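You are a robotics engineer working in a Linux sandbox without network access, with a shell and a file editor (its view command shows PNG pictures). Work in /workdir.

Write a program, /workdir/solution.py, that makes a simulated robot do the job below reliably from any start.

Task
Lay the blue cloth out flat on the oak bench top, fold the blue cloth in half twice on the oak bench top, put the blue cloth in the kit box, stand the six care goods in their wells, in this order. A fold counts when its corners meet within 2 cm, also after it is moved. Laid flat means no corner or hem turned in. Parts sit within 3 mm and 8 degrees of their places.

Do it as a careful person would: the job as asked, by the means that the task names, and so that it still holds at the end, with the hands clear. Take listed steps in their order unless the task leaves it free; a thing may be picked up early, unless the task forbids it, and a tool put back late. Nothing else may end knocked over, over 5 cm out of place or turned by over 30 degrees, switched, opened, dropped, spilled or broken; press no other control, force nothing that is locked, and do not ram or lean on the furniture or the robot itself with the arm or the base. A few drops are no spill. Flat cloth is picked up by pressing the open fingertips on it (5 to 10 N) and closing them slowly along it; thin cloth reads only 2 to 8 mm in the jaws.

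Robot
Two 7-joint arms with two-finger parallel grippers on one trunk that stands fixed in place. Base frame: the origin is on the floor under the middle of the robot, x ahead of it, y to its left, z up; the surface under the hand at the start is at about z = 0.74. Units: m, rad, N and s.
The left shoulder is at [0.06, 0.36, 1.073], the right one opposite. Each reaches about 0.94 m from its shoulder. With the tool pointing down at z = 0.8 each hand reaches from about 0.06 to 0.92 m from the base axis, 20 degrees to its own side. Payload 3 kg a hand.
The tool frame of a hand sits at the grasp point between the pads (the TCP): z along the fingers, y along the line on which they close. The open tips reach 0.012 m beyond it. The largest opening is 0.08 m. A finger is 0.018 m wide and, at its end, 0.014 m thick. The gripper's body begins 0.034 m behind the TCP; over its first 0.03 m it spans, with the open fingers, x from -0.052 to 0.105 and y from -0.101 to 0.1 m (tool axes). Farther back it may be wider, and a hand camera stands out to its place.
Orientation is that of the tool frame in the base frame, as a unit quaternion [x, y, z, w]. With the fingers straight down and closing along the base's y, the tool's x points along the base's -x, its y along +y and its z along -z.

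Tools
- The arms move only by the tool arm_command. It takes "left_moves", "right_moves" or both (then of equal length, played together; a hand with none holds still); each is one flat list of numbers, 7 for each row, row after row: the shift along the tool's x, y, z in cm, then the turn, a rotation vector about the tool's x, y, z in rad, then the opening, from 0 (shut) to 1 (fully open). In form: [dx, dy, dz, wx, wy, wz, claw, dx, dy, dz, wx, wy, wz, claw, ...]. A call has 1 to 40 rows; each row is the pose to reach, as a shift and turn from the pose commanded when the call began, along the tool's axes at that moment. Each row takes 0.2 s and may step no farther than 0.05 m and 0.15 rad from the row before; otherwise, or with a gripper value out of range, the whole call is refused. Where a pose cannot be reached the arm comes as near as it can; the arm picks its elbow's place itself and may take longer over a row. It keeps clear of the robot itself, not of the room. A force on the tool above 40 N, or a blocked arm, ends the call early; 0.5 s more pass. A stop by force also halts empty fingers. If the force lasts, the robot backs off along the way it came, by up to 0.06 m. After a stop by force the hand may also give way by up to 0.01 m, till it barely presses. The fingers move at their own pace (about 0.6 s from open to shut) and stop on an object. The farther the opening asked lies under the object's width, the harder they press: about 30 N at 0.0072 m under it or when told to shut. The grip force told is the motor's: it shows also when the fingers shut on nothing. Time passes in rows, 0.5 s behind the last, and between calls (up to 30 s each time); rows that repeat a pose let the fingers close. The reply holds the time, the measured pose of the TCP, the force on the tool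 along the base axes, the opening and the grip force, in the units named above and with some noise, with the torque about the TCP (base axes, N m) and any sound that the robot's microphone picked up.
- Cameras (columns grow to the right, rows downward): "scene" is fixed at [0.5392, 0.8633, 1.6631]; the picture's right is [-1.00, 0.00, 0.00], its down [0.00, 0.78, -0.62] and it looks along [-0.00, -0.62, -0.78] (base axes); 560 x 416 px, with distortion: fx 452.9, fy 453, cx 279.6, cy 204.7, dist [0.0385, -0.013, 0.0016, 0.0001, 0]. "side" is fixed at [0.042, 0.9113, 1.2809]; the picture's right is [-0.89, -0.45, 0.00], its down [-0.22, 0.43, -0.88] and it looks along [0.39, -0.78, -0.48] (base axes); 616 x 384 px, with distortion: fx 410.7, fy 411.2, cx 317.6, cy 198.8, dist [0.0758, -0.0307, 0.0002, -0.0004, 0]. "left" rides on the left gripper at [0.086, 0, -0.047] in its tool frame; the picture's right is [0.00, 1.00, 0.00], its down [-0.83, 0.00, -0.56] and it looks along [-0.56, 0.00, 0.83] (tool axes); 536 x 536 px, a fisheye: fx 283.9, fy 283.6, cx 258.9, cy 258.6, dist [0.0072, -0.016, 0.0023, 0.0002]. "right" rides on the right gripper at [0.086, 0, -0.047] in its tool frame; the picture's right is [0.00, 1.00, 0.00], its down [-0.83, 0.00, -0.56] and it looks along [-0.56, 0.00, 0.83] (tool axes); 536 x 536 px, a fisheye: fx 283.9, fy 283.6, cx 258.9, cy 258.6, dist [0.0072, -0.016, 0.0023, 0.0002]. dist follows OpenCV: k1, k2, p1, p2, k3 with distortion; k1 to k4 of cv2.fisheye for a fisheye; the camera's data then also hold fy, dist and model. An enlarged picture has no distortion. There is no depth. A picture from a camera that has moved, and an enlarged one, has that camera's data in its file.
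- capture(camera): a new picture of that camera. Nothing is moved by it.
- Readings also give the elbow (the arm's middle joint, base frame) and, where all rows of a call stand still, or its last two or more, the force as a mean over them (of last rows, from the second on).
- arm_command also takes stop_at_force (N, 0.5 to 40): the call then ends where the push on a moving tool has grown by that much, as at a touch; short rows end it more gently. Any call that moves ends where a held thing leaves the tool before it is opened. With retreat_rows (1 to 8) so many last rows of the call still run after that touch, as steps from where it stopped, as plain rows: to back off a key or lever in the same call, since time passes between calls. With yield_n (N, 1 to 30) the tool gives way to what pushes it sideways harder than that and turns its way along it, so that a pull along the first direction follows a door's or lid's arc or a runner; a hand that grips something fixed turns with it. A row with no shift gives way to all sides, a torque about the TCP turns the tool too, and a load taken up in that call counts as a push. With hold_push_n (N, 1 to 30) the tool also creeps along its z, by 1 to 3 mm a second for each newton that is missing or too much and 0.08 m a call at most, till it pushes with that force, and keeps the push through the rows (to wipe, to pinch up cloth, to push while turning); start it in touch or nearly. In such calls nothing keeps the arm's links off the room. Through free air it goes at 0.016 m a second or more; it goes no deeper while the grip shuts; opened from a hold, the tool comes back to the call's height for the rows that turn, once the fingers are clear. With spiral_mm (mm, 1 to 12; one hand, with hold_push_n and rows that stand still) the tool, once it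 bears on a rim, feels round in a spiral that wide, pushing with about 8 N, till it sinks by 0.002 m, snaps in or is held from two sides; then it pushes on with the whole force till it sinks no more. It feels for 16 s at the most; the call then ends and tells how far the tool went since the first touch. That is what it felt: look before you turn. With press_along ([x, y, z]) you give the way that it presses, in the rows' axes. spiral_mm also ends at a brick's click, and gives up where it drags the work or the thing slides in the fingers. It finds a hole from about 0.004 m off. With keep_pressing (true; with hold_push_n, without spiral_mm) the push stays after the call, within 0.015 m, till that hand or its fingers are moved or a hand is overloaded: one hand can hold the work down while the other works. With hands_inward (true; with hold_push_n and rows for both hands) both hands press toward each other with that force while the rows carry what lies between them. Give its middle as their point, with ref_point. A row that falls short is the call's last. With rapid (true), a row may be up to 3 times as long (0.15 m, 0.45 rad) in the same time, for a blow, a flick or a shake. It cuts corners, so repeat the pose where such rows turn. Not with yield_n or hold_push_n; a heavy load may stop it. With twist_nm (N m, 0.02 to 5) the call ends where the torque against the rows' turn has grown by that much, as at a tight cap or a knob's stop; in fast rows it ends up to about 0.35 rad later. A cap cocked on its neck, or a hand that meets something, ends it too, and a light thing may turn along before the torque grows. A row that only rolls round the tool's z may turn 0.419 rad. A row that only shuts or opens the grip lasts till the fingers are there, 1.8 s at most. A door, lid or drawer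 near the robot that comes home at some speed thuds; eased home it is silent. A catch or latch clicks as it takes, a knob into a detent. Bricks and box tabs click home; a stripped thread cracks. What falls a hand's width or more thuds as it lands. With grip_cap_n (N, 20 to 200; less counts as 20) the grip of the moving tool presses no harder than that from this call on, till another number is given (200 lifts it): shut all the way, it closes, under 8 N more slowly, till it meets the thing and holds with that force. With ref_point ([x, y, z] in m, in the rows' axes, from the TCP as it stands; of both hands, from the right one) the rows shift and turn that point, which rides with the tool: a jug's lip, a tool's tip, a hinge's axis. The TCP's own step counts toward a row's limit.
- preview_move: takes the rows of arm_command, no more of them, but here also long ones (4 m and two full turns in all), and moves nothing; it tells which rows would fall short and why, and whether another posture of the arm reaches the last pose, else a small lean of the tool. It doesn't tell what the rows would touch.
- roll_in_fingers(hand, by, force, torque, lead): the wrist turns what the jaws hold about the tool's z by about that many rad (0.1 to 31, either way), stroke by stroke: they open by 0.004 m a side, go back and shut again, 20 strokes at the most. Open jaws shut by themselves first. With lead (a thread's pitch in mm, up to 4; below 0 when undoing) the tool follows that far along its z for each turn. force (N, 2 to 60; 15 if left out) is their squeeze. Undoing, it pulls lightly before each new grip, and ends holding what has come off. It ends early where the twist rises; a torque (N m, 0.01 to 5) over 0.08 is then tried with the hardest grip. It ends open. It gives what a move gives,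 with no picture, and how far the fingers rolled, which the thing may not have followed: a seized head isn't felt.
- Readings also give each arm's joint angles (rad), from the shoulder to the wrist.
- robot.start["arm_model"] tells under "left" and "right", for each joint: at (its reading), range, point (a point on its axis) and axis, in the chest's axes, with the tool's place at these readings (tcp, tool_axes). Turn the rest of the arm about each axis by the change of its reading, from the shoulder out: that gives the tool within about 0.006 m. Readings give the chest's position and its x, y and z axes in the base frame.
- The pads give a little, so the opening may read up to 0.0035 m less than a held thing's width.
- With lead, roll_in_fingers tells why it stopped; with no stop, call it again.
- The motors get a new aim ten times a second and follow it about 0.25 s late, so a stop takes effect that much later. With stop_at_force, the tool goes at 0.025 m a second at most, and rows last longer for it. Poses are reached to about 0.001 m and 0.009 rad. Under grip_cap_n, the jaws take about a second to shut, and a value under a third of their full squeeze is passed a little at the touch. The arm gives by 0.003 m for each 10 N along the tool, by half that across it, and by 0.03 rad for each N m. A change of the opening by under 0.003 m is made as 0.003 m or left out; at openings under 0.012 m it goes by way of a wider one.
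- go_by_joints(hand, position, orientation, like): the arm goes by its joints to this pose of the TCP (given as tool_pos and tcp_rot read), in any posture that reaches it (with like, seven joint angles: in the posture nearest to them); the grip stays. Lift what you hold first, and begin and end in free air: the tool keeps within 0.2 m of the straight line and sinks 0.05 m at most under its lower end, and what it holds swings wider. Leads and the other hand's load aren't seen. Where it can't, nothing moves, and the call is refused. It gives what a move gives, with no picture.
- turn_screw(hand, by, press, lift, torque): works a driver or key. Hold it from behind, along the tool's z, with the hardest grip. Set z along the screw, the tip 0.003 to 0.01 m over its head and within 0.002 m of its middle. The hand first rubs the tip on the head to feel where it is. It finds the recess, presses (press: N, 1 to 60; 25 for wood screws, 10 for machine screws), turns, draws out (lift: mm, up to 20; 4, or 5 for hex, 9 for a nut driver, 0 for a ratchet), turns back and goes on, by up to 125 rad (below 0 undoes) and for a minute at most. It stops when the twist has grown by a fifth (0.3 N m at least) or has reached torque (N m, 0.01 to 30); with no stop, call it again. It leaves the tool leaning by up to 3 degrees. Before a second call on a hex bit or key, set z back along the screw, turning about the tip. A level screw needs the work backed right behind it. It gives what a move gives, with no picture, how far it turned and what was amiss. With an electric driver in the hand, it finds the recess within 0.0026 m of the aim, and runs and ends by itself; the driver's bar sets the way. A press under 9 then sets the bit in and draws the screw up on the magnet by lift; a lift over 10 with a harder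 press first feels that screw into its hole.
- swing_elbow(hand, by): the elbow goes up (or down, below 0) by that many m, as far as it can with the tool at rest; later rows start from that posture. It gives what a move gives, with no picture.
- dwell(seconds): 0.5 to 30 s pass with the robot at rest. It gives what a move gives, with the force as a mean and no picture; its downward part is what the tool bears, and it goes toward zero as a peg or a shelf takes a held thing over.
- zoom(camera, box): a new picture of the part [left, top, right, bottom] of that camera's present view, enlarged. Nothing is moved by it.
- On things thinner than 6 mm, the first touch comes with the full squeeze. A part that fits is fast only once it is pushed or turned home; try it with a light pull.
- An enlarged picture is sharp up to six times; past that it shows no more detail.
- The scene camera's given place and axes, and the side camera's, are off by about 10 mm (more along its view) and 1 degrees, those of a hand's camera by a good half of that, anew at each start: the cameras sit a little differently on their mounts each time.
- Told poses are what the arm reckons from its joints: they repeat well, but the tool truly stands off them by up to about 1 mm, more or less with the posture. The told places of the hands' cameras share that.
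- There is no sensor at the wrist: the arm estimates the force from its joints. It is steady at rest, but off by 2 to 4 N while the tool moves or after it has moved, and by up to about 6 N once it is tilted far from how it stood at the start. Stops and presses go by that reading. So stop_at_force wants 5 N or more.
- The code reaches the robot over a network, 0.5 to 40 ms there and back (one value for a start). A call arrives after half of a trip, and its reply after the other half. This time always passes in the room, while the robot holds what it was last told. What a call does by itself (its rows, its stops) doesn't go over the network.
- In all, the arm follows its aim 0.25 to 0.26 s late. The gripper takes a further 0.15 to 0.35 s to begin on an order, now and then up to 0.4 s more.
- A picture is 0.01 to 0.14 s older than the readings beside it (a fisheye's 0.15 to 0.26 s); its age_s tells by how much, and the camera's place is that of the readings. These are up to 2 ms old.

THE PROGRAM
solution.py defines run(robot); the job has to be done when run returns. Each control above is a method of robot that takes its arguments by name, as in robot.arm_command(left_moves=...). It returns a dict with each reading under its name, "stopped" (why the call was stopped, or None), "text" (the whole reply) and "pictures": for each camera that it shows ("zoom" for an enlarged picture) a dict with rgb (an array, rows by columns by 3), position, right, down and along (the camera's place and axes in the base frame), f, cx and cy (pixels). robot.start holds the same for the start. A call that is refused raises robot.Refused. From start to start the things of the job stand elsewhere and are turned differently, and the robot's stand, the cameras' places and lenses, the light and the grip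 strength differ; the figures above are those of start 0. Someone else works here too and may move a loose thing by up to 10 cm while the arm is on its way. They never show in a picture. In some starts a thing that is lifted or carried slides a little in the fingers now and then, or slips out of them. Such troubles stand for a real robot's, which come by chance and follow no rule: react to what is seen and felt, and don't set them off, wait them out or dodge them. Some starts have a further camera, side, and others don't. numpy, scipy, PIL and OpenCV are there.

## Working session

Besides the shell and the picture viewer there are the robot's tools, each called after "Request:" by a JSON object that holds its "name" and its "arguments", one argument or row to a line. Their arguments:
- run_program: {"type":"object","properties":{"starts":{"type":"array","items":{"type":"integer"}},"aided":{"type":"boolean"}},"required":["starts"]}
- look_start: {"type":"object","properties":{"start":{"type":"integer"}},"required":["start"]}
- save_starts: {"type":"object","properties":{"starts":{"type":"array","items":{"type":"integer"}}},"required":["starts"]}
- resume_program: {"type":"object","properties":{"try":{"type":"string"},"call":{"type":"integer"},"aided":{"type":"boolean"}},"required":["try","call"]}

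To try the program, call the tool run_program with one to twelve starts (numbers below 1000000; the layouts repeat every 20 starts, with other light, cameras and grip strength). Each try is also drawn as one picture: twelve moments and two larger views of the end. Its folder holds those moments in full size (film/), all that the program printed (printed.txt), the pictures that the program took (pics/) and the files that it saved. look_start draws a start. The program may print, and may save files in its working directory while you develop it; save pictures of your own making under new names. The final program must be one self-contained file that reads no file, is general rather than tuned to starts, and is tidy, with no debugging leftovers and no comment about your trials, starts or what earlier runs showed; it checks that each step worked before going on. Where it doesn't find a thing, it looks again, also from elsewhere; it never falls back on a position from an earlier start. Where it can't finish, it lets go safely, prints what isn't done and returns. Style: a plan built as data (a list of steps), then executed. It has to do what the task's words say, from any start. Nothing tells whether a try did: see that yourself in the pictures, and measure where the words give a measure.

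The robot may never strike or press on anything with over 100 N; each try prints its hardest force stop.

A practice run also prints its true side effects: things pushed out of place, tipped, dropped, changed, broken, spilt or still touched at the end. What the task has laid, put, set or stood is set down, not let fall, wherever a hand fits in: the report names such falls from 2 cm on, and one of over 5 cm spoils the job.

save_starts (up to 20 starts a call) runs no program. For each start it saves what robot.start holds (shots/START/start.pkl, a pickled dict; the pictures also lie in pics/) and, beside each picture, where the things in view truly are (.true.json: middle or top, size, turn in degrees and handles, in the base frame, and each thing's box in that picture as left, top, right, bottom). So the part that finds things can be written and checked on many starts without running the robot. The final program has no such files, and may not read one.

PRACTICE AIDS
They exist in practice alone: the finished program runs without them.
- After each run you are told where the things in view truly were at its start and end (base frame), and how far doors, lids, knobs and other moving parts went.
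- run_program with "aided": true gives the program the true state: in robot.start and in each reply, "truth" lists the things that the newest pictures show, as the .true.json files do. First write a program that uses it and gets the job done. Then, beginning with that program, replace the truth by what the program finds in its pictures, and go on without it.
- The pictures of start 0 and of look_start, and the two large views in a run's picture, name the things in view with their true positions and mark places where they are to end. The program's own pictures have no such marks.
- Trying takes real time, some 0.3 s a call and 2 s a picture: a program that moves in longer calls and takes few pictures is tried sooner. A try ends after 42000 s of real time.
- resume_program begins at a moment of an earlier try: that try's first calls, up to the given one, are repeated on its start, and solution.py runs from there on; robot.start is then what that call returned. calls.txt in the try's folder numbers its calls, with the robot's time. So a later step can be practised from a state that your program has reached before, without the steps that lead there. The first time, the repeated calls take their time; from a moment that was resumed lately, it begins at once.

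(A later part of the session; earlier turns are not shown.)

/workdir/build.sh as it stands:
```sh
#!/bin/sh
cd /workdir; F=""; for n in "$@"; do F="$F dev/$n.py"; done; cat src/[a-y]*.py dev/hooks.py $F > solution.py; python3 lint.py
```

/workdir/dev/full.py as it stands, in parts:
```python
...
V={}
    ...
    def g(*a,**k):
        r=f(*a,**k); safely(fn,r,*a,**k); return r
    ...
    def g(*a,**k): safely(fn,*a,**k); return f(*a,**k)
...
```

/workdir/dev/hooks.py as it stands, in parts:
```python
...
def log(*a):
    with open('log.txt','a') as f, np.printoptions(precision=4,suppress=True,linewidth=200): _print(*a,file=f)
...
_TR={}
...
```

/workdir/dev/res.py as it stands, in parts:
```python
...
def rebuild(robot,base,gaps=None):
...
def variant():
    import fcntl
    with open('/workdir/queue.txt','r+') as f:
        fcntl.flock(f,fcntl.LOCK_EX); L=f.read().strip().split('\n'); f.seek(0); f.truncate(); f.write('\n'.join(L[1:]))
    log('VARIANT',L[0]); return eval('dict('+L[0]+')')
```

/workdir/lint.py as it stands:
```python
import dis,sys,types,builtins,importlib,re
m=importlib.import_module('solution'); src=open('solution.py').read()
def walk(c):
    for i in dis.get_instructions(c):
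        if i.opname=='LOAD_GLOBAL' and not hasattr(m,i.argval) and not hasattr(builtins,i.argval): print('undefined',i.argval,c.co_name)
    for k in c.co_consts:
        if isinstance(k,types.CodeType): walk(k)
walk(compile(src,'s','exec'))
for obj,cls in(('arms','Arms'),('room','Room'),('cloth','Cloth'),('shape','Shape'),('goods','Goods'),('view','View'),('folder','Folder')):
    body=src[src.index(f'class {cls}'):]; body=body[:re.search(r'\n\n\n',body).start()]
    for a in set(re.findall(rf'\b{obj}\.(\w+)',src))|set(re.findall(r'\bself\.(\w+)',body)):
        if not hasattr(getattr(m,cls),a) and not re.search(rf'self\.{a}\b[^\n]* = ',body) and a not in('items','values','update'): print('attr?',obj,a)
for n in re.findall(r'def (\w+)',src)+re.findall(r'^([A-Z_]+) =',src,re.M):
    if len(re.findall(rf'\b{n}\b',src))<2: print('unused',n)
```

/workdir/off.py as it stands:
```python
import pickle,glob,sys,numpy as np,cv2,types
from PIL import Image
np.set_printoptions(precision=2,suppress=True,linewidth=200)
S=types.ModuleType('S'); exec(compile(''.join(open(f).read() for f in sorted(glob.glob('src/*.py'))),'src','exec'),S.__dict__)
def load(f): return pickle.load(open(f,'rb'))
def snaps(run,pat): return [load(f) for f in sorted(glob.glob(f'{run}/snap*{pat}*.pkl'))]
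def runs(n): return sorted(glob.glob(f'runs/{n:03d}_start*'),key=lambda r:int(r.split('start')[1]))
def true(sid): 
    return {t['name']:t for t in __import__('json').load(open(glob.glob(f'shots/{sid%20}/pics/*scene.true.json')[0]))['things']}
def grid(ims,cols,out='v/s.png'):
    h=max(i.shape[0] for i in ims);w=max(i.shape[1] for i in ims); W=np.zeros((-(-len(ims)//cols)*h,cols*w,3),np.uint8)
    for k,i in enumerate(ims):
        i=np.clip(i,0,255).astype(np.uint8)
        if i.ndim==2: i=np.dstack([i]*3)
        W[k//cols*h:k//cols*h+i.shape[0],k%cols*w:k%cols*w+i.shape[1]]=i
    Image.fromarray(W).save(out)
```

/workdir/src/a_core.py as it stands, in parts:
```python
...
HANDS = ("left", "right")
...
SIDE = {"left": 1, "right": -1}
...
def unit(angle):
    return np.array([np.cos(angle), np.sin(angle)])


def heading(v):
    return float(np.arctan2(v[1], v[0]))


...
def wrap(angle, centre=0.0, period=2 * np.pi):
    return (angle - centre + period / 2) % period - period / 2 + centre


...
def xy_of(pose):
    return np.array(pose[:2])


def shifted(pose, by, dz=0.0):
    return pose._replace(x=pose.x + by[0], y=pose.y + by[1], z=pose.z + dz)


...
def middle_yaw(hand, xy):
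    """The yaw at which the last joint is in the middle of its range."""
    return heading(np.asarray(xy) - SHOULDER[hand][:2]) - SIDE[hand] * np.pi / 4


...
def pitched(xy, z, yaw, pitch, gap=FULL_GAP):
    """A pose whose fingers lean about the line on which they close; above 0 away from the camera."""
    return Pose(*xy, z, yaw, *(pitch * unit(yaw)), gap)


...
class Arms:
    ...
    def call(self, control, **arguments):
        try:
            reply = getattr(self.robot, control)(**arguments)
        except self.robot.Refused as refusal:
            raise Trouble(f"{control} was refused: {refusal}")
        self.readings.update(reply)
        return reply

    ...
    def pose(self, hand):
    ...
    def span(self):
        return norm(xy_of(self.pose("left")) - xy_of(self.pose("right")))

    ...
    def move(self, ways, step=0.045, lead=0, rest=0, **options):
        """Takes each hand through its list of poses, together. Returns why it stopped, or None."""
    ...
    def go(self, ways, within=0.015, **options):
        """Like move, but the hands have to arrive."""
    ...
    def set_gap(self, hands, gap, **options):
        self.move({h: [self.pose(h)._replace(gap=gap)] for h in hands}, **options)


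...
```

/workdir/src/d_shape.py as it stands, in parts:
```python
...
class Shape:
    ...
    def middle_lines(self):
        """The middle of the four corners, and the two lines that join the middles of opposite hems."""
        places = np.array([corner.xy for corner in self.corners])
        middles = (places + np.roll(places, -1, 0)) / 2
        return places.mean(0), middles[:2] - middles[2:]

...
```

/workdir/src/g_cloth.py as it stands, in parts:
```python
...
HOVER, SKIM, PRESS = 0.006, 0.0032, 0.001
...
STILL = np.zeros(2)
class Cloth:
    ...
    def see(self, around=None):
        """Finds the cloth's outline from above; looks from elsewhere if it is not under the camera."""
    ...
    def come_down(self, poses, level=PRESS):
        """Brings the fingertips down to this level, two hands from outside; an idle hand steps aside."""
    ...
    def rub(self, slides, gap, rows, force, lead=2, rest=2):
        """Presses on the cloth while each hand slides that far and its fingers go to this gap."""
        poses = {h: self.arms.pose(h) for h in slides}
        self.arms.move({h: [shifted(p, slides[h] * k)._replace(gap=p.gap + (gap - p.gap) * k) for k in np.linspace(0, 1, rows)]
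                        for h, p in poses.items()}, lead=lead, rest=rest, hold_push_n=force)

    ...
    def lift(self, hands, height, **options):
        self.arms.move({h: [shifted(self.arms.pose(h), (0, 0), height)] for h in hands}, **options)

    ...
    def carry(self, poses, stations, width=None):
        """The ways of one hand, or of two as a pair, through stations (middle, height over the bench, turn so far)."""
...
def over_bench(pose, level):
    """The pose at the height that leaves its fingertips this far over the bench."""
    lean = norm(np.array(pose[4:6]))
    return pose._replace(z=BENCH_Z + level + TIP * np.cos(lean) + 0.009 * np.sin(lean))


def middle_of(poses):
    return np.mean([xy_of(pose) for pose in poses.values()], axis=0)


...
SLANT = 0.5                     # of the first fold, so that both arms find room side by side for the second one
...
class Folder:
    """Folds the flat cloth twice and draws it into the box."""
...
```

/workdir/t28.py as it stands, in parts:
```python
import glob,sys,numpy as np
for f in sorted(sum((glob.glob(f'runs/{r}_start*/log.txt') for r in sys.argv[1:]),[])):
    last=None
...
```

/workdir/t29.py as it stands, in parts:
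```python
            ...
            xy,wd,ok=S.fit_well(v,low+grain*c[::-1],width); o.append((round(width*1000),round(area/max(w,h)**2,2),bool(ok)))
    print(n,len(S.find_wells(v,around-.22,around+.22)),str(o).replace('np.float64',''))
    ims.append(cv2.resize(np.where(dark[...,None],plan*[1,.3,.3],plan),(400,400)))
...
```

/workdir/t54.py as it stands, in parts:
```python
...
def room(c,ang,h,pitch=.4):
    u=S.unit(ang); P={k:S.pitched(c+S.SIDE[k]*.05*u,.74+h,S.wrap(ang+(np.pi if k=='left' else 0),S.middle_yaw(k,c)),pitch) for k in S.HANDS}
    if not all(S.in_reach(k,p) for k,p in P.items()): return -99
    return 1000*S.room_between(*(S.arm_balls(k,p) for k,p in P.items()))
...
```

View /workdir/v/s.png

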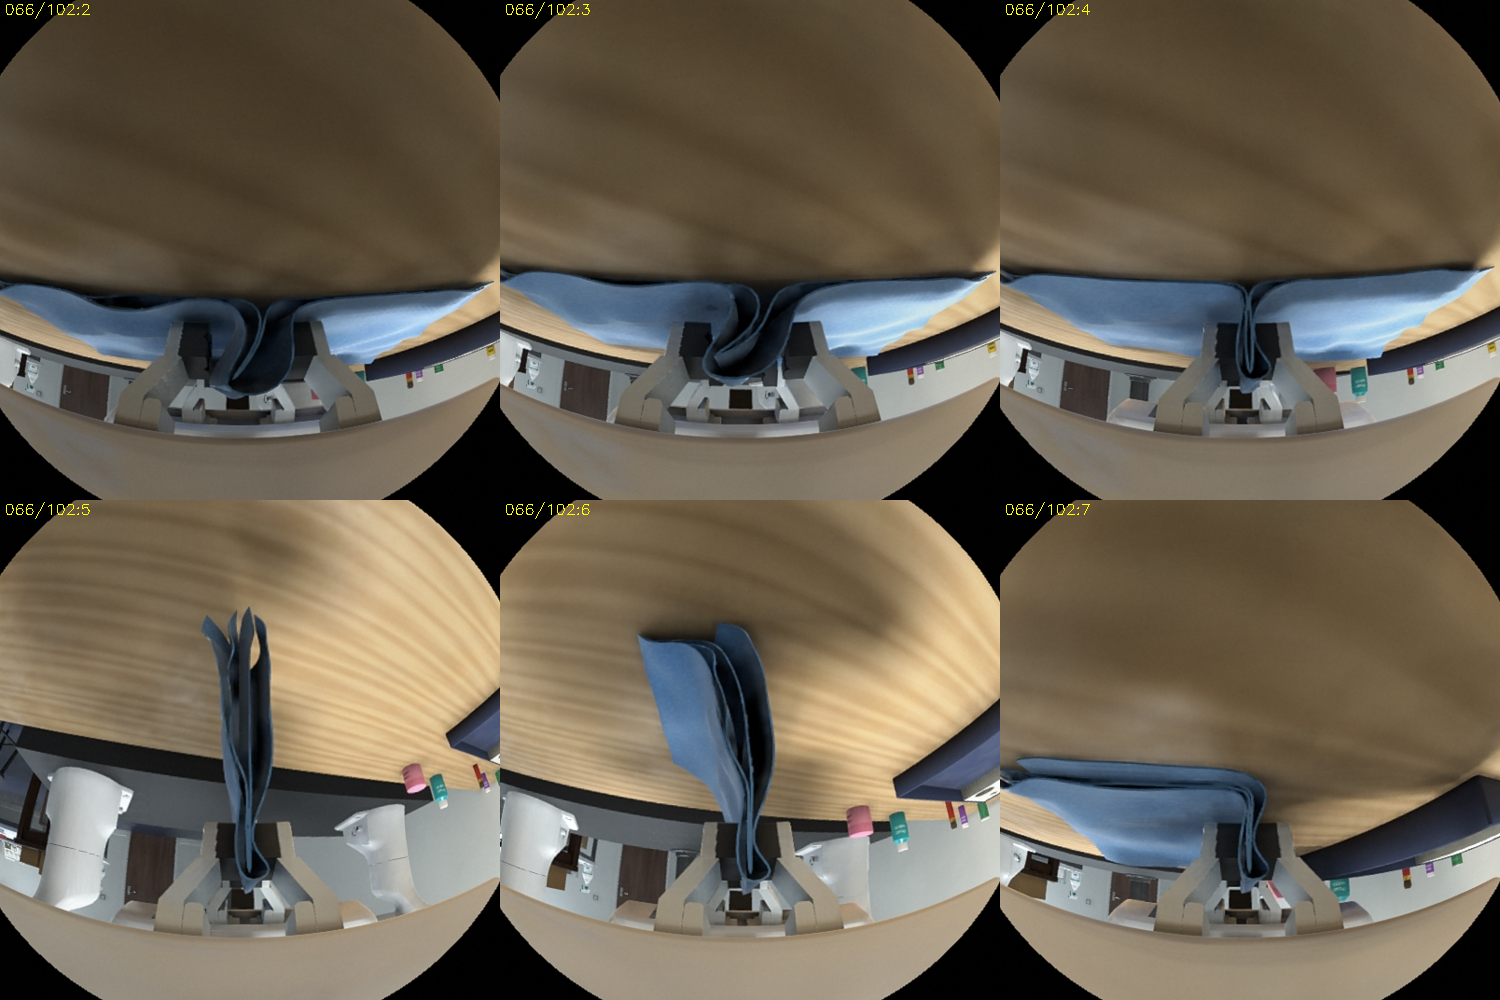

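```bash
cd /workdir && for d in runs/01[2-9]_start* runs/02*_start* runs/03[0-2]_start*; do f=$d/log.txt; [ -f $f ] || continue; grep -q "FOLD1\|RES\|gath" $f || continue; echo "${d#runs/} $(grep -h VARIANT $f | cut -c9-70) :: $(grep -h '^hold\|^gathered\|^hang\|^SHAPE f2\|^RES' $f | sed "s/'left'//; s/'right'//; s/np.float64//g; s/area.*frame/f/; s/| open.*\] \[\[/[[/; s/, /,/g" | cut -c1-110 | tr '\n' ' ' | cut -c1-420)"; done | head -40
```

```text
016_start2 one=1,gap=.072,force=18 :: hang [[-17,56,-135],[-5,43,-140],[18,54,-129],[-28,53,-135]] SHAPE f2 f [148 149] miss 8 [[5,2],[-11,6],[0,-10],[5,3]] 
017_start2 one=1,gap=.072,force=8 :: hang [[2,33,-145],[-5,20,-152],[7,51,-132],[-31,48,-134]] SHAPE f2 f [149 160] miss 15 [[1,4],[-19,12],[12,-15],[7,-1]] 
018_start2 one=1,gap=.072,force=30 :: 
019_start2 one=1,gap=.072,force=18,off=.025,d=dict(force=14) :: hang [[0,65,-111],[12,53,-119],[37,52,-101],[-16,54,-122]] SHAPE f2 f [146 149] miss 9 [[16,2],[4,6],[-31,-19],[10,11]] 
020_start2 one=1,gap=.08,force=18,off=.012,d=dict(deep=.02,gap=.034) :: hang [[-4,53,-131],[-1,51,-131],[11,58,-109],[-11,57,-130]] SHAPE f2 f [146 150] miss 5 [[1,6],[-9,8],[6,-20],[4,6]] 
021_start2 one=1,gap=.072,force=28,f=dict(stroke=.008) :: hang [[0,65,-129],[-7,35,-149],[12,53,-132],[-21,60,-132]] SHAPE f2 f [154 159] miss 19 [[10,-4],[-20,14],[3,-9],[7,-1]] 
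022_start2 one=1,gap=.058,force=28 :: hang [[6,47,-144],[9,51,-146],[44,45,-124],[8,65,-128]] SHAPE f2 f [146 155] miss 13 [[-4,11],[-10,11],[10,-21],[4,-1]] 
023_start2 one=1,gap=.072,force=28,f=dict(roll=.7) :: hang [[-26,58,-130],[-11,46,-138],[24,52,-128],[-38,56,-129]] SHAPE f2 f [145 154] miss 13 [[10,2],[-9,6],[-11,-9],[10,0]] 
029_start2 f=dict() :: gathered {: 0.0029} hang 0.0029 [[9,69,-140],[10,70,-139],[27,68,-130],[1,78,-135]] SHAPE f2 f [146 148] miss 6 [[-1,4],[-4,3],[5,-11],[1,4]] 
030_start2 f=dict(up=.012) :: gathered {: 0.0029} hang 0.0029 [[3,71,-136],[4,72,-134],[25,69,-126],[-5,80,-131]] SHAPE f2 f [147 148] miss 5 [[0,4],[-4,2],[5,-13],[1,6]] 
031_start2 f=dict(gap=.07,narrow=.024,up=.013) :: gathered {: 0.0025} hang 0.0025 [[7,54,-141],[6,53,-142],[42,46,-127],[0,70,-132]] SHAPE f2 f [148 149] miss 9 [[1,7],[-13,7],[8,-18],[4,5]] 
```

```bash
cd /workdir && cat > dev/x.py <<'EOF'
def corners(): return np.array(_TR['blue cloth']['own_corners'])
def I(v): return np.int32(np.round(np.array(v)*1000)).tolist()
def run(robot):
    V.update(variant()); g=V.get; a,room,C=rebuild(robot,g('base','065_start102')); F=Folder(C); room.look_at_box=lambda:None
    TAG[0]='see'; s=C.see(room.work-[.05,0]); centre,lines=s.middle_lines(); ridge=wrap(heading(min(lines,key=norm)),SLANT,np.pi); u=unit(ridge); t=unit(ridge+np.pi/2)
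    c0=corners(); o=np.argsort(c0[:,:2]@t); (Lb,Ub),(Lt,Ut)=[sorted(x,key=lambda i:c0[i,2]) for x in(o[:2],o[2:])]; o=[Ub,Lb,Lt,Ut]; sg=np.array([1,1,-1,-1])
    def tell(tag,cam='left'):
        TAG[0]=tag; a.call('capture',camera=cam); c=corners()[o]; d=c-c0[o]
        log('RES',tag.ljust(9),'in',I(sg*(d[:,:2]@t)),'lat',I(d[:,:2]@u),'z',I(c[:,2]-.74),'top',_TR['blue cloth']['top_z'],[a.gap(h) for h in HANDS],'hands',I([(xy_of(a.pose(h))-centre)@t for h in HANDS]),I([a.pose(h).z-.74 for h in HANDS]))
    log('RES oblong',I(-sg*((c0[o,:2]-centre)@t)))
    poses={h:over_bench(pitched(centre+g('shift',0)*t+g('half',.05)*SIDE[h]*u,0,wrap(yaw,middle_yaw(h,centre)),.4,g('gap',.08)),HOVER) for h,yaw in zip(HANDS,(ridge+np.pi,ridge))}
    C.come_down(poses); first=True
    for op,*x in g('steps'):
        if op=='rub': C.rub(dict.fromkeys(poses,STILL),x[0],max(2,int((a.asked_gap['left']-x[0])/.008)+1),x[1] if x[1:] else 20,lead=6 if first else 1,rest=4 if x[0] else 6); first=False
        if op=='lift': C.lift(poses,x[0],step=.006,rest=1)
        if op=='shut': a.set_gap(poses,x[0] if x else 0.)
        if op=='slow': a.move({h:[a.pose(h)._replace(gap=v) for v in np.linspace(a.asked_gap[h],0,x[0])] for h in HANDS},rest=4)
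        if op=='side': a.move({h:[shifted(a.pose(h),x[0]*t)] for h in HANDS},step=.006,rest=1)
        tell(op+str(x[0] if x else ''))
    poses={h:a.pose(h) for h in HANDS}; a.go(C.carry(poses,[(middle_of(poses),.17,0)],a.span()+.002),step=.035,rest=2); tell('hang')
EOF
./build.sh res full x; cat > queue.txt <<'EOF'
gap=.08,steps=[('rub',.04),('rub',.018),('rub',0)]
gap=.06,steps=[('rub',.028),('rub',.012),('rub',0)]
gap=.08,steps=[('rub',.042),('lift',.014),('shut',)]
EOF
```

```text
attr? room min
attr? goods get
unused start_id
unused thing
```

Request:
{"name": "resume_program", "arguments": {
  "try": "065_start102",
  "call": 100,
  "aided": true
}}

```text
start 102: the program ran to its end; ended at 217 s after 12 calls; force stops 0; side effects: kit cloth is still touched; picture: runs/067_start102/film.png
truly, at the start (base frame, m): blue cloth middle [0.53, 0.279, 0.759], its own corners [[0.459, 0.334, 0.76], [0.521, 0.277, 0.74], [0.5, 0.222, 0.742], [0.576, 0.364, 0.741]], 26% lying open; oak bench top top [0.59, -0.09, 0.74], turned -90.0 degrees; kit box top [0.5, -0.268, 0.744], turned -90.0 degrees; teal wash bottle middle [0.283, -0.321, 0.775], turned 44.0 degrees; yellow wax stick middle [0.377, -0.058, 0.768], turned -34.0 degrees; pink polish jar middle [0.299, -0.205, 0.761], turned 108.0 degrees; red dusting brush middle [0.355, -0.404, 0.768], turned 11.0 degrees; green silk reel middle [0.36, -0.578, 0.763], turned 87.0 degrees; purple pearl vial middle [0.33, -0.513, 0.765], turned -81.0 degrees; purple seed bead jar middle [0.875, 0.23, 0.782], turned -81.0 degrees; navy kit box middle [0.5, -0.32, 0.753], turned -90.0 degrees; green seed bead jar middle [0.885, 0.32, 0.782], turned -90.0 degrees; orange seed bead jar middle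 [0.87, 0.41, 0.782], turned -99.0 degrees
truly, at the end (base frame, m): blue cloth middle [0.484, 0.047, 0.842], its own corners [[0.541, 0.076, 0.77], [0.545, 0.068, 0.769], [0.546, 0.069, 0.789], [0.53, 0.089, 0.772]], 8% lying open; oak bench top top [0.59, -0.09, 0.74], turned -90.0 degrees; kit box top [0.5, -0.268, 0.744], turned -90.0 degrees; teal wash bottle middle [0.283, -0.321, 0.775], turned 44.0 degrees; yellow wax stick middle [0.511, -0.538, 0.768], turned -99.0 degrees; pink polish jar middle [0.299, -0.205, 0.761], turned 108.0 degrees; red dusting brush middle [0.355, -0.404, 0.768], turned 11.0 degrees; green silk reel middle [0.36, -0.578, 0.763], turned 87.0 degrees; purple pearl vial middle [0.33, -0.513, 0.765], turned -81.0 degrees; purple seed bead jar middle [0.875, 0.23, 0.782], turned -81.0 degrees; navy kit box middle [0.5, -0.32, 0.753], turned -90.0 degrees
```

Request:
{"name": "resume_program", "arguments": {
  "try": "065_start102",
  "call": 100,
  "aided": true
}}

```text
start 102: the program ran to its end; ended at 219 s after 12 calls; force stops 0; side effects: kit cloth is still touched; picture: runs/068_start102/film.png
truly, at the start (base frame, m): blue cloth middle [0.53, 0.279, 0.759], its own corners [[0.459, 0.334, 0.76], [0.521, 0.277, 0.74], [0.5, 0.222, 0.742], [0.576, 0.364, 0.741]], 26% lying open; oak bench top top [0.59, -0.09, 0.74], turned -90.0 degrees; kit box top [0.5, -0.268, 0.744], turned -90.0 degrees; teal wash bottle middle [0.283, -0.321, 0.775], turned 44.0 degrees; yellow wax stick middle [0.377, -0.058, 0.768], turned -34.0 degrees; pink polish jar middle [0.299, -0.205, 0.761], turned 108.0 degrees; red dusting brush middle [0.355, -0.404, 0.768], turned 11.0 degrees; green silk reel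 middle [0.36, -0.578, 0.763], turned 87.0 degrees; purple pearl vial middle [0.33, -0.513, 0.765], turned -81.0 degrees; purple seed bead jar middle [0.875, 0.23, 0.782], turned -81.0 degrees; navy kit box middle [0.5, -0.32, 0.753], turned -90.0 degrees; green seed bead jar middle [0.885, 0.32, 0.782], turned -90.0 degrees; orange seed bead jar middle [0.87, 0.41, 0.782], turned -99.0 degrees
truly, at the end (base frame, m): blue cloth middle [0.485, 0.045, 0.836], its own corners [[0.536, 0.062, 0.757], [0.541, 0.056, 0.757], [0.546, 0.061, 0.777], [0.525, 0.069, 0.763]], 8% lying open; oak bench top top [0.59, -0.09, 0.74], turned -90.0 degrees; kit box top [0.5, -0.268, 0.744], turned -90.0 degrees; teal wash bottle middle [0.283, -0.321, 0.775], turned 44.0 degrees; yellow wax stick middle [0.511, -0.538, 0.768], turned -99.0 degrees; pink polish jar middle [0.299, -0.205, 0.761], turned 108.0 degrees; red dusting brush middle [0.355, -0.404, 0.768], turned 11.0 degrees; green silk reel middle [0.36, -0.578, 0.763], turned 87.0 degrees; purple pearl vial middle [0.33, -0.513, 0.765], turned -81.0 degrees; purple seed bead jar middle [0.875, 0.23, 0.782], turned -81.0 degrees; navy kit box middle [0.5, -0.32, 0.753], turned -90.0 degrees
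```

Request:
{"name": "resume_program", "arguments": {
  "try": "065_start102",
  "call": 100,
  "aided": true
}}

```text
start 102: the program ran to its end; ended at 211 s after 12 calls; force stops 0; side effects: kit cloth is still touched; picture: runs/069_start102/film.png
truly, at the start (base frame, m): blue cloth middle [0.53, 0.279, 0.759], its own corners [[0.459, 0.334, 0.76], [0.521, 0.277, 0.74], [0.5, 0.222, 0.742], [0.576, 0.364, 0.741]], 26% lying open; oak bench top top [0.59, -0.09, 0.74], turned -90.0 degrees; kit box top [0.5, -0.268, 0.744], turned -90.0 degrees; teal wash bottle middle [0.283, -0.321, 0.775], turned 44.0 degrees; yellow wax stick middle [0.377, -0.058, 0.768], turned -34.0 degrees; pink polish jar middle [0.299, -0.205, 0.761], turned 108.0 degrees; red dusting brush middle [0.355, -0.404, 0.768], turned 11.0 degrees; green silk reel middle [0.36, -0.578, 0.763], turned 87.0 degrees; purple pearl vial middle [0.33, -0.513, 0.765], turned -81.0 degrees; purple seed bead jar middle [0.875, 0.23, 0.782], turned -81.0 degrees; navy kit box middle [0.5, -0.32, 0.753], turned -90.0 degrees; green seed bead jar middle [0.885, 0.32, 0.782], turned -90.0 degrees; orange seed bead jar middle [0.87, 0.41, 0.782], turned -99.0 degrees
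truly, at the end (base frame, m): blue cloth middle [0.483, 0.048, 0.848], its own corners [[0.539, 0.077, 0.777], [0.546, 0.072, 0.777], [0.552, 0.075, 0.799], [0.528, 0.092, 0.779]], 7% lying open; oak bench top top [0.59, -0.09, 0.74], turned -90.0 degrees; kit box top [0.5, -0.268, 0.744], turned -90.0 degrees; teal wash bottle middle [0.283, -0.321, 0.775], turned 44.0 degrees; yellow wax stick middle [0.511, -0.538, 0.768], turned -99.0 degrees; pink polish jar middle [0.299, -0.205, 0.761], turned 108.0 degrees; red dusting brush middle [0.355, -0.404, 0.768], turned 11.0 degrees; green silk reel middle [0.36, -0.578, 0.763], turned 87.0 degrees; purple pearl vial middle [0.33, -0.513, 0.765], turned -81.0 degrees; purple seed bead jar middle [0.875, 0.23, 0.782], turned -81.0 degrees; navy kit box middle [0.5, -0.32, 0.753], turned -90.0 degrees
```

```bash
cd /workdir; cat > rs.sh <<'EOF'
#!/bin/sh
for r in "$@"; do f=$(ls runs/${r}_start*/log.txt); echo "$r $(grep -o 'real=[0-9]*' $f | tail -1)"; grep -h 'RES\|VARIANT\|STOP' $f | cut -c1-170; done
EOF
chmod +x rs.sh; ./rs.sh 067 068 069; cat > t62.py <<'EOF'
from off import *
# edge-on crops of the jaws, upright; one row per run
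ims=[]; R=[sorted(glob.glob(glob.glob(f'runs/{r}_start*')[0]+'/snap*_left.pkl')) for r in sys.argv[1:]]; R=[[f for f in F if '_see' not in f] for F in R]; n=max(map(len,R))
for r,F in zip(sys.argv[1:],R):
    for f in F:
        p=load(f)['pic']['rgb']; p=p[90:450,80:440] if 'hang' in f else p[265:465,160:360]; p=cv2.resize(np.uint8(255*(p/255)**.7)[::-1,::-1],(300,300),interpolation=cv2.INTER_CUBIC)
        cv2.putText(p,r+' '+f.split('_')[-2],(4,290),0,.5,(255,255,0),1); ims.append(p)
    ims+=[np.zeros((300,300,3))]*(n-len(F))
grid(ims,n)
EOF
python3 t62.py 067 068 069
```

```text
067 real=221
VARIANT gap=.08,steps=[('rub',.04),('rub',.018),('rub',0)]
RES oblong [136, 147, 140, 143]
RES rub0.04   in [17, 17, 24, 25] lat [-1, -1, 5, 4] z [3, 1, 1, 2] top 0.768 [0.0403, 0.0389] hands [-3, 1] [16, 16]
RES rub0.018  in [28, 28, 35, 34] lat [-1, -1, 5, 4] z [3, 1, 1, 2] top 0.77 [0.019, 0.0185] hands [-3, 0] [16, 16]
RES rub0      in [34, 33, 36, 40] lat [0, 0, 5, 4] z [3, 1, 1, 4] top 0.772 [0.0034, 0.0038] hands [-3, 1] [16, 16]
RES hang      in [123, 133, 145, 130] lat [3, 1, -2, -7] z [49, 29, 30, 32] top 0.916 [0.0031, 0.0029] hands [-1, 0] [159, 160]
068 real=208
VARIANT gap=.06,steps=[('rub',.028),('rub',.012),('rub',0)]
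RES oblong [136, 147, 140, 143]
RES rub0.028  in [14, 14, 19, 19] lat [1, 1, 5, 4] z [3, 1, 1, 2] top 0.765 [0.0276, 0.0264] hands [-3, 1] [16, 16]
#7  n=7 {'hold_push_n': 20} real=79 clk=209.3 L=[0.5235, 0.0677, 0.7569, -2.6329, -0.3374, -0.1896] F=[-0.2, 0.3, 0.4] o=0.0098 g=0.6 e=0.2552 q3=0.108 R=[0.4409, 0.0245,
RES rub0.012  in [20, 15, 18, 25] lat [1, -3, 0, -1] z [3, 1, 1, 4] top 0.768 [0.0098, 0.0108] hands [-3, 0] [17, 16]
RES rub0      in [20, 16, 22, 30] lat [-1, -7, 1, 1] z [3, 1, 1, 4] top 0.769 [0.0065, 0.0034] hands [-4, 1] [16, 16]
RES hang      in [116, 126, 153, 145] lat [-2, -8, -12, -21] z [37, 17, 17, 23] top 0.913 [0.0026, 0.0031] hands [-3, 0] [160, 160]
069 real=144
VARIANT gap=.08,steps=[('rub',.042),('lift',.014),('shut',)]
RES oblong [136, 147, 140, 143]
RES rub0.042  in [16, 16, 22, 22] lat [0, 0, 5, 5] z [3, 1, 1, 2] top 0.768 [0.0425, 0.0413] hands [-2, 1] [16, 16]
RES lift0.014 in [17, 17, 21, 21] lat [-1, -1, 3, 3] z [3, 1, 1, 3] top 0.769 [0.042, 0.041] hands [0, -1] [19, 20]
RES shut      in [41, 34, 27, 30] lat [14, 11, -1, -2] z [3, 1, 1, 4] top 0.773 [0.0029, 0.0029] hands [0, -1] [20, 20]
RES hang      in [125, 138, 141, 126] lat [10, 5, -2, -8] z [59, 37, 37, 39] top 0.922 [0.0029, 0.0029] hands [0, -1] [170, 170]
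```

View /workdir/v/s.png

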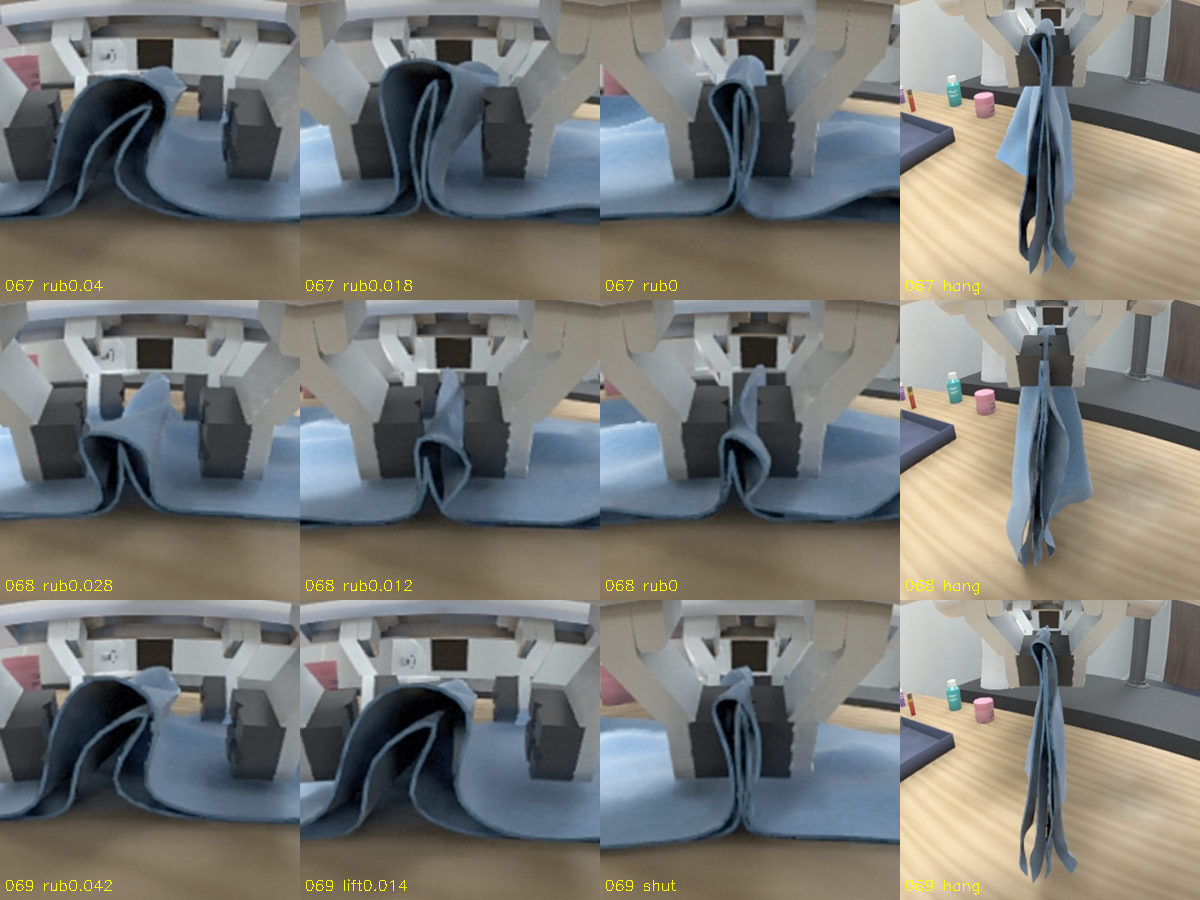

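```bash
cd /workdir; python3 t52.py 065 2>&1 | grep -E '^065_start(100|111|116|108|103|112|105)' | cut -c1-1500; python3 t50.py 060 061 065 | sed 's/snap [0-9]* [0-9]* //' | cut -c1-170
```

```text
065_start100 | L0- | L02 | L01 | L03 | L32 +(7/1 46/17 5/1 8/10) b +(6/1 22/19 5/1 7/6) s +(4/1 25/19 4/1 6/6) s +(3/1 15/16 3/1 4/5) | L01 b b +(5/1 11/16 42/1 13/4) | L32 +(6/2 21/16 3/1 9/4) s +(2/2 10/16 1/1 3/2) s +(2/1 11/16 2/1 3/2) | L01 +(3/1 14/15 2/3 4/3) s +(2/1 11/15 1/3 3/2) s +(1/1 12/15 1/1 2/2) | L01 +(17/1 47/1 5/2 22/1) b +(17/1 47/1 5/1 22/1) | L32 +(6/2 10/1 5/2 62/1) | L01 +(4/1 14/1 10/2 28/19) s +(5/1 3/1 2/1 1/10) s +(1/1 2/1 2/1 6/10) F1
065_start103 | L-0 b +(8/3 10/16 6/1 74/1) s +(13/3 1/13 12/1 65/1) s +(6/2 1/14 6/1 65/1) s +(10/2 0/13 10/1 62/1) s +(6/1 1/14 7/1 62/1) | L21 +(7/2 2/7 5/7 54/1) b +(5/2 3/7 7/7 56/1) | Lo21 b b b | L21 | L30 -(2/5 16/12 8/6 8/8) s -(4/5 4/7 3/6 9/10) s -(3/3 4/7 3/4 9/10) | L21 -(2/5 3/2 2/1 11/10) s -(1/4 4/2 3/1 10/10) s -(1/4 4/1 3/1 8/9) F1
065_start105 | L02 | L03 | L01 | L0- | L-1 | L32 +(11/11 68/24 8/5 19/1) b +(9/10 12/26 5/6 28/1) | L01 +(14/5 38/14 14/6 7/1) b +(3/5 13/14 35/5 16/1) | Lo01 b | L32 | L-- | L-- | L32 +(14/11 55/6 8/6 20/1) b +(12/10 47/6 10/6 20/1) b +(11/10 51/6 14/11 21/1) | Lo30 b | L21 -(3/5 5/5 2/2 29/10)
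065_start108 | L32 | L01 +(6/14 2/6 7/1 18/1) s +(14/14 5/6 3/1 6/1) s +(4/12 0/6 4/1 13/1) s +(5/12 1/6 4/1 18/1) s +(27/13 8/5 12/1 12/1) | L32 +(11/14 4/5 3/5 4/1) s +(11/14 1/5 3/5 1/1) s +(7/12 1/5 2/4 1/1) | L01 +(6/12 3/4 2/5 4/1) s +(5/12 0/4 2/5 1/1) s +(2/10 1/4 1/4 3/1) F1
065_start111 | L02 | L12 | L30 | L23 +(7/2 14/10 7/5 30/6) s +(12/2 6/11 6/6 2/1) s +(2/1 8/12 0/4 3/1) | L10 +(3/1 11/17 7/7 32/1) b +(3/1 10/17 7/3 31/1) | L23 +(4/1 27/17 1/6 5/1) s +(2/1 13/16 1/6 3/1) s +(2/1 13/16 1/5 3/1) | L10 +(3/1 22/18 4/12 7/1) s +(2/1 10/14 2/12 3/1) s +(1/1 10/14 1/5 2/1) | L10 +(3/1 24/20 3/9 5/1) s +(1/1 11/16 1/9 2/1) s +(1/1 11/16 1/5 2/1) | L10 +(6/1 33/18 3/5 3/1) s +(3/1 10/16 2/7 1/1) s +(2/1 9/16 1/5 1/1) | L10 +(2/1 17/14 1/6 1/1) s +(2/1 13/12 1/6 2/1) s +(2/1 12/12 1/5 2/1) F1
065_start112 | L32 +(9/1 10/22 10/7 35/3) s | L01 +(11/5 6/7 24/3 15/4) s +(2/4 4/8 2/1 9/1) s +(1/5 0/5 1/1 4/1) +(12/5 5/7 33/1 17/1) | L32 +(5/6 1/1 5/8 28/1) s +(13/5 1/1 13/6 29/2) s +(2/5 1/1 1/4 29/1) s +(10/5 4/1 9/5 29/1) s +(1/5 1/1 1/4 29/1) | L01 b b | L01 +(4/6 8/10 64/1 12/6) | L32 +(5/6 78/1 4/4 1/7) s +(3/5 75/1 5/4 2/7) s +(2/3 75/1 3/3 2/7) s +(2/3 65/1 7/6 7/7) s +(2/2 67/1 2/3 4/7) | L01 | L32 +(4/8 64/1 13/6 17/1) b +(2/8 72/2 7/5 5/8) b | L01 | L32 +(26/6 75/1 10/7 35/1) b +(12/3 74/1 8/8 13/1) | Lo32
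065_start116 | L32 +(11/1 28/7 10/2 8/1) | L01 b b +(9/6 25/3 33/1 52/1) b +(9/6 25/2 33/1 53/1) | Lo01 | L32 | L02 | L-- | L02 | L-- | L12 | L01 +(4/8 20/8 20/1 66/1) b +(3/8 18/6 20/1 65/1) | Lo01 b | L32 -(4/2 3/1 7/14 13/14) s -(3/1 2/1 10/14 2/9) s -(3/1 2/1 6/11 2/9) | L32 -(4/1 3/1 7/15 15/9) s -(3/1 1/1 8/14 3/9) s -(5/1 1/1 2/13 1/9) | L32 -(3/1 4/1 6/16 18/10) s -(3/1 2/1 7/15 2/11) s -(2/1 1/1 4/13 2/11) | L32 -(1/2 7/1 8/16 14/5)
060_start60 None off [ 4 11  4  0] z [ 2 13  1  1] | f1 gaps [ 3 21 21  3] z [1 0 1 1] frame [143 285] miss 6
060_start61 None off [4 1 0 0] z [1 7 1 6] | f1 gaps [6 3 3 6] z [1 1 3 9] frame [146 292] miss 6
060_start61 None off [2 3 1 0] z [ 2 12  1  7] | f1 gaps [ 4 21 21  4] z [ 3  0  6 11] frame [145 294] miss 5
060_start62 None off [3 2 0 2] z [1 2 1 1] | f1 gaps [8 8 5 5] z [2 1 2 2] frame [144 290] miss 5
060_start66 None off [ 1 13  1  2] z [2 6 1 2] | f1 gaps [6 7 7 6] z [1 1 1 4] frame [145 291] miss 7
060_start66 None off [1 0 6 0] z [1 3 5 1] | f1 gaps [7 1 1 7] z [1 1 8 3] frame [144 295] miss 6
060_start68 None off [1 1 3 6] z [1 7 9 1] | f1 gaps [5 5 5 5] z [1 1 9 1] frame [146 294] miss 9
060_start69 None off [8 3 4 0] z [ 1 11  2  1] | f1 gaps [ 4 10 10  4] z [1 1 4 1] frame [144 294] miss 7
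060_start77 None off [ 3  3 12  1] z [ 4 18  1  1] | f1 gaps [23 23  6  6] z [7 0 1 1] frame [143 291] miss 6
061_start80 tips [1, 2, 3, 1] off [0 0 0 6] z [4 2 2 5] | f1 gaps [8 3 3 8] z [4 4 2 4] frame [144 289] miss 4
061_start81 tips [0, 6, 3, -2] off [ 1 13  2  1] z [ 5 19  2  1] | f1 gaps [ 3 13 13  3] z [ 7 21  5  6] frame [144 289] miss 8
061_start82 tips [0, 6, 6, 2] off [ 1 13  0  1] z [ 1 22  1  1] | f1 gaps [12 12  1  1] z [ 4 25  1  1] frame [144 288] miss 7
061_start83 tips [0, 0, -1, 2] off [0 0 4 1] z [ 2 11 11  1] | f1 gaps [4 2 2 4] z [ 2  1 18  2] frame [144 291] miss 7
061_start83 tips [2, 2, -1, 2] off [0 0 0 3] z [3 1 1 1] | f1 gaps [3 5 5 3] z [2 4 3 3] frame [144 293] miss 7
061_start84 tips [1, -2, 5, 4] off [ 1 13  1  1] z [ 1 16  9  1] | f1 gaps [48 48  8  8] z [1 1 4 1] frame [145 292] miss 6
061_start85 tips [1, 2, 5, 4] off [ 2 11  2  3] z [ 3 18  1  2] | f1 gaps [7 7 5 5] z [ 3 20  1  1] frame [146 289] miss 9
061_start86 tips [2, 1, -1, 5] off [1 1 1 8] z [4 3 1 1] | f1 gaps [3 2 2 3] z [1 1 1 2] frame [144 292] miss 9
061_start87 tips [6, 5, 3, 2] off [ 1 10  1  1] z [1 1 1 2] | f1 gaps [6 9 9 6] z [1 1 2 1] frame [144 289] miss 11
061_start87 tips [3, -2, -3, 3] off [2 6 1 2] z [ 4 12  4  9] | f1 gaps [21  9  9 21] z [ 1  1 10 10] frame [144 293] miss 9
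061_start88 tips [0, 2, -3, 2] off [5 0 2 2] z [4 6 1 1] | f1 gaps [10  3  3 10] z [6 7 1 9] frame [144 291] miss 6
061_start88 tips [4, 0, 3, 1] off [0 1 3 1] z [1 1 1 5] | f1 gaps [ 8  8 15 15] z [5 5 2 4] frame [145 293] miss 9
061_start89 tips [1, 2, 3, -1] off [2 6 2 1] z [ 1 11  5  1] | f1 gaps [9 6 6 9] z [5 1 7 2] frame [144 292] miss 7
061_start89 tips [3, 3, 3, 3] off [2 3 1 2] z [1 7 3 1] | f1 gaps [7 6 6 7] z [4 1 9 2] frame [142 295] miss 9
061_start90 tips [5, 2, 2, -2] off [ 2 15  3  3] z [ 5 17  1  1] | f1 gaps [6 5 5 6] z [4 1 8 1] frame [144 292] miss 8
061_start92 tips [0, 0, 1, 5] off [6 0 1 1] z [12  7  1  1] | f1 gaps [1 1 3 3] z [ 1 12  8  7] frame [144 292] miss 5
065_start100 tips [3, -2, 2, 2] off [0 2 1 5] z [ 1  1  1 10] | f1 gaps [6 7 7 6] z [5 7 7 9] frame [145 294] miss 8
065_start101 tips [0, 4, 2, 2] off [1 3 1 0] z [4 5 5 2] | f1 gaps [5 1 1 5] z [1 2 7 4] frame [144 293] miss 7
065_start102 tips [3, 0, 4, 3] off [ 1  2 10  1] z [4 3 1 1] | f1 gaps [ 4 11 11  4] z [1 1 3 2] frame [144 289] miss 6
065_start102 tips [4, 3, 1, 3] off [5 3 1 1] z [5 9 5 1] | f1 gaps [8 8 8 8] z [10 10  2  9] frame [145 293] miss 7
065_start103 tips [-1, 6, 2, 4] off [1 3 2 8] z [4 1 1 9] | f1 gaps [9 9 3 3] z [ 5  1  4 13] frame [145 294] miss 6
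065_start108 tips [-1, 2, 4, 2] off [1 1 0 2] z [10  4  4  1] | f1 gaps [4 2 2 4] z [1 1 5 3] frame [142 287] miss 7
065_start111 tips [3, 4, 2, 0] off [ 2 12  0  1] z [ 1 12  5  1] | f1 gaps [5 8 8 5] z [ 2 16  1  2] frame [145 291] miss 8
065_start113 tips [4, 3, 2, 4] off [ 2 13  3  6] z [ 2 14  1  5] | f1 gaps [12 11 11 12] z [ 3 17 11  1] frame [145 293] miss 12
065_start117 tips [1, 2, 0, 0] off [0 2 0 0] z [4 4 5 1] | f1 gaps [ 5 27 27  5] z [3 1 6 3] frame [144 287] miss 6
065_start119 tips [1, 3, 0, 2] off [3 2 2 6] z [3 4 4 1] | f1 gaps [12  6  6 12] z [1 1 5 1] frame [145 295] miss 7
065_start119 tips [-1, 1, 4, 5] off [5 3 1 1] z [ 4 12  1  5] | f1 gaps [4 4 4 4] z [ 1 14  2  1] frame [147 288] miss 6
```

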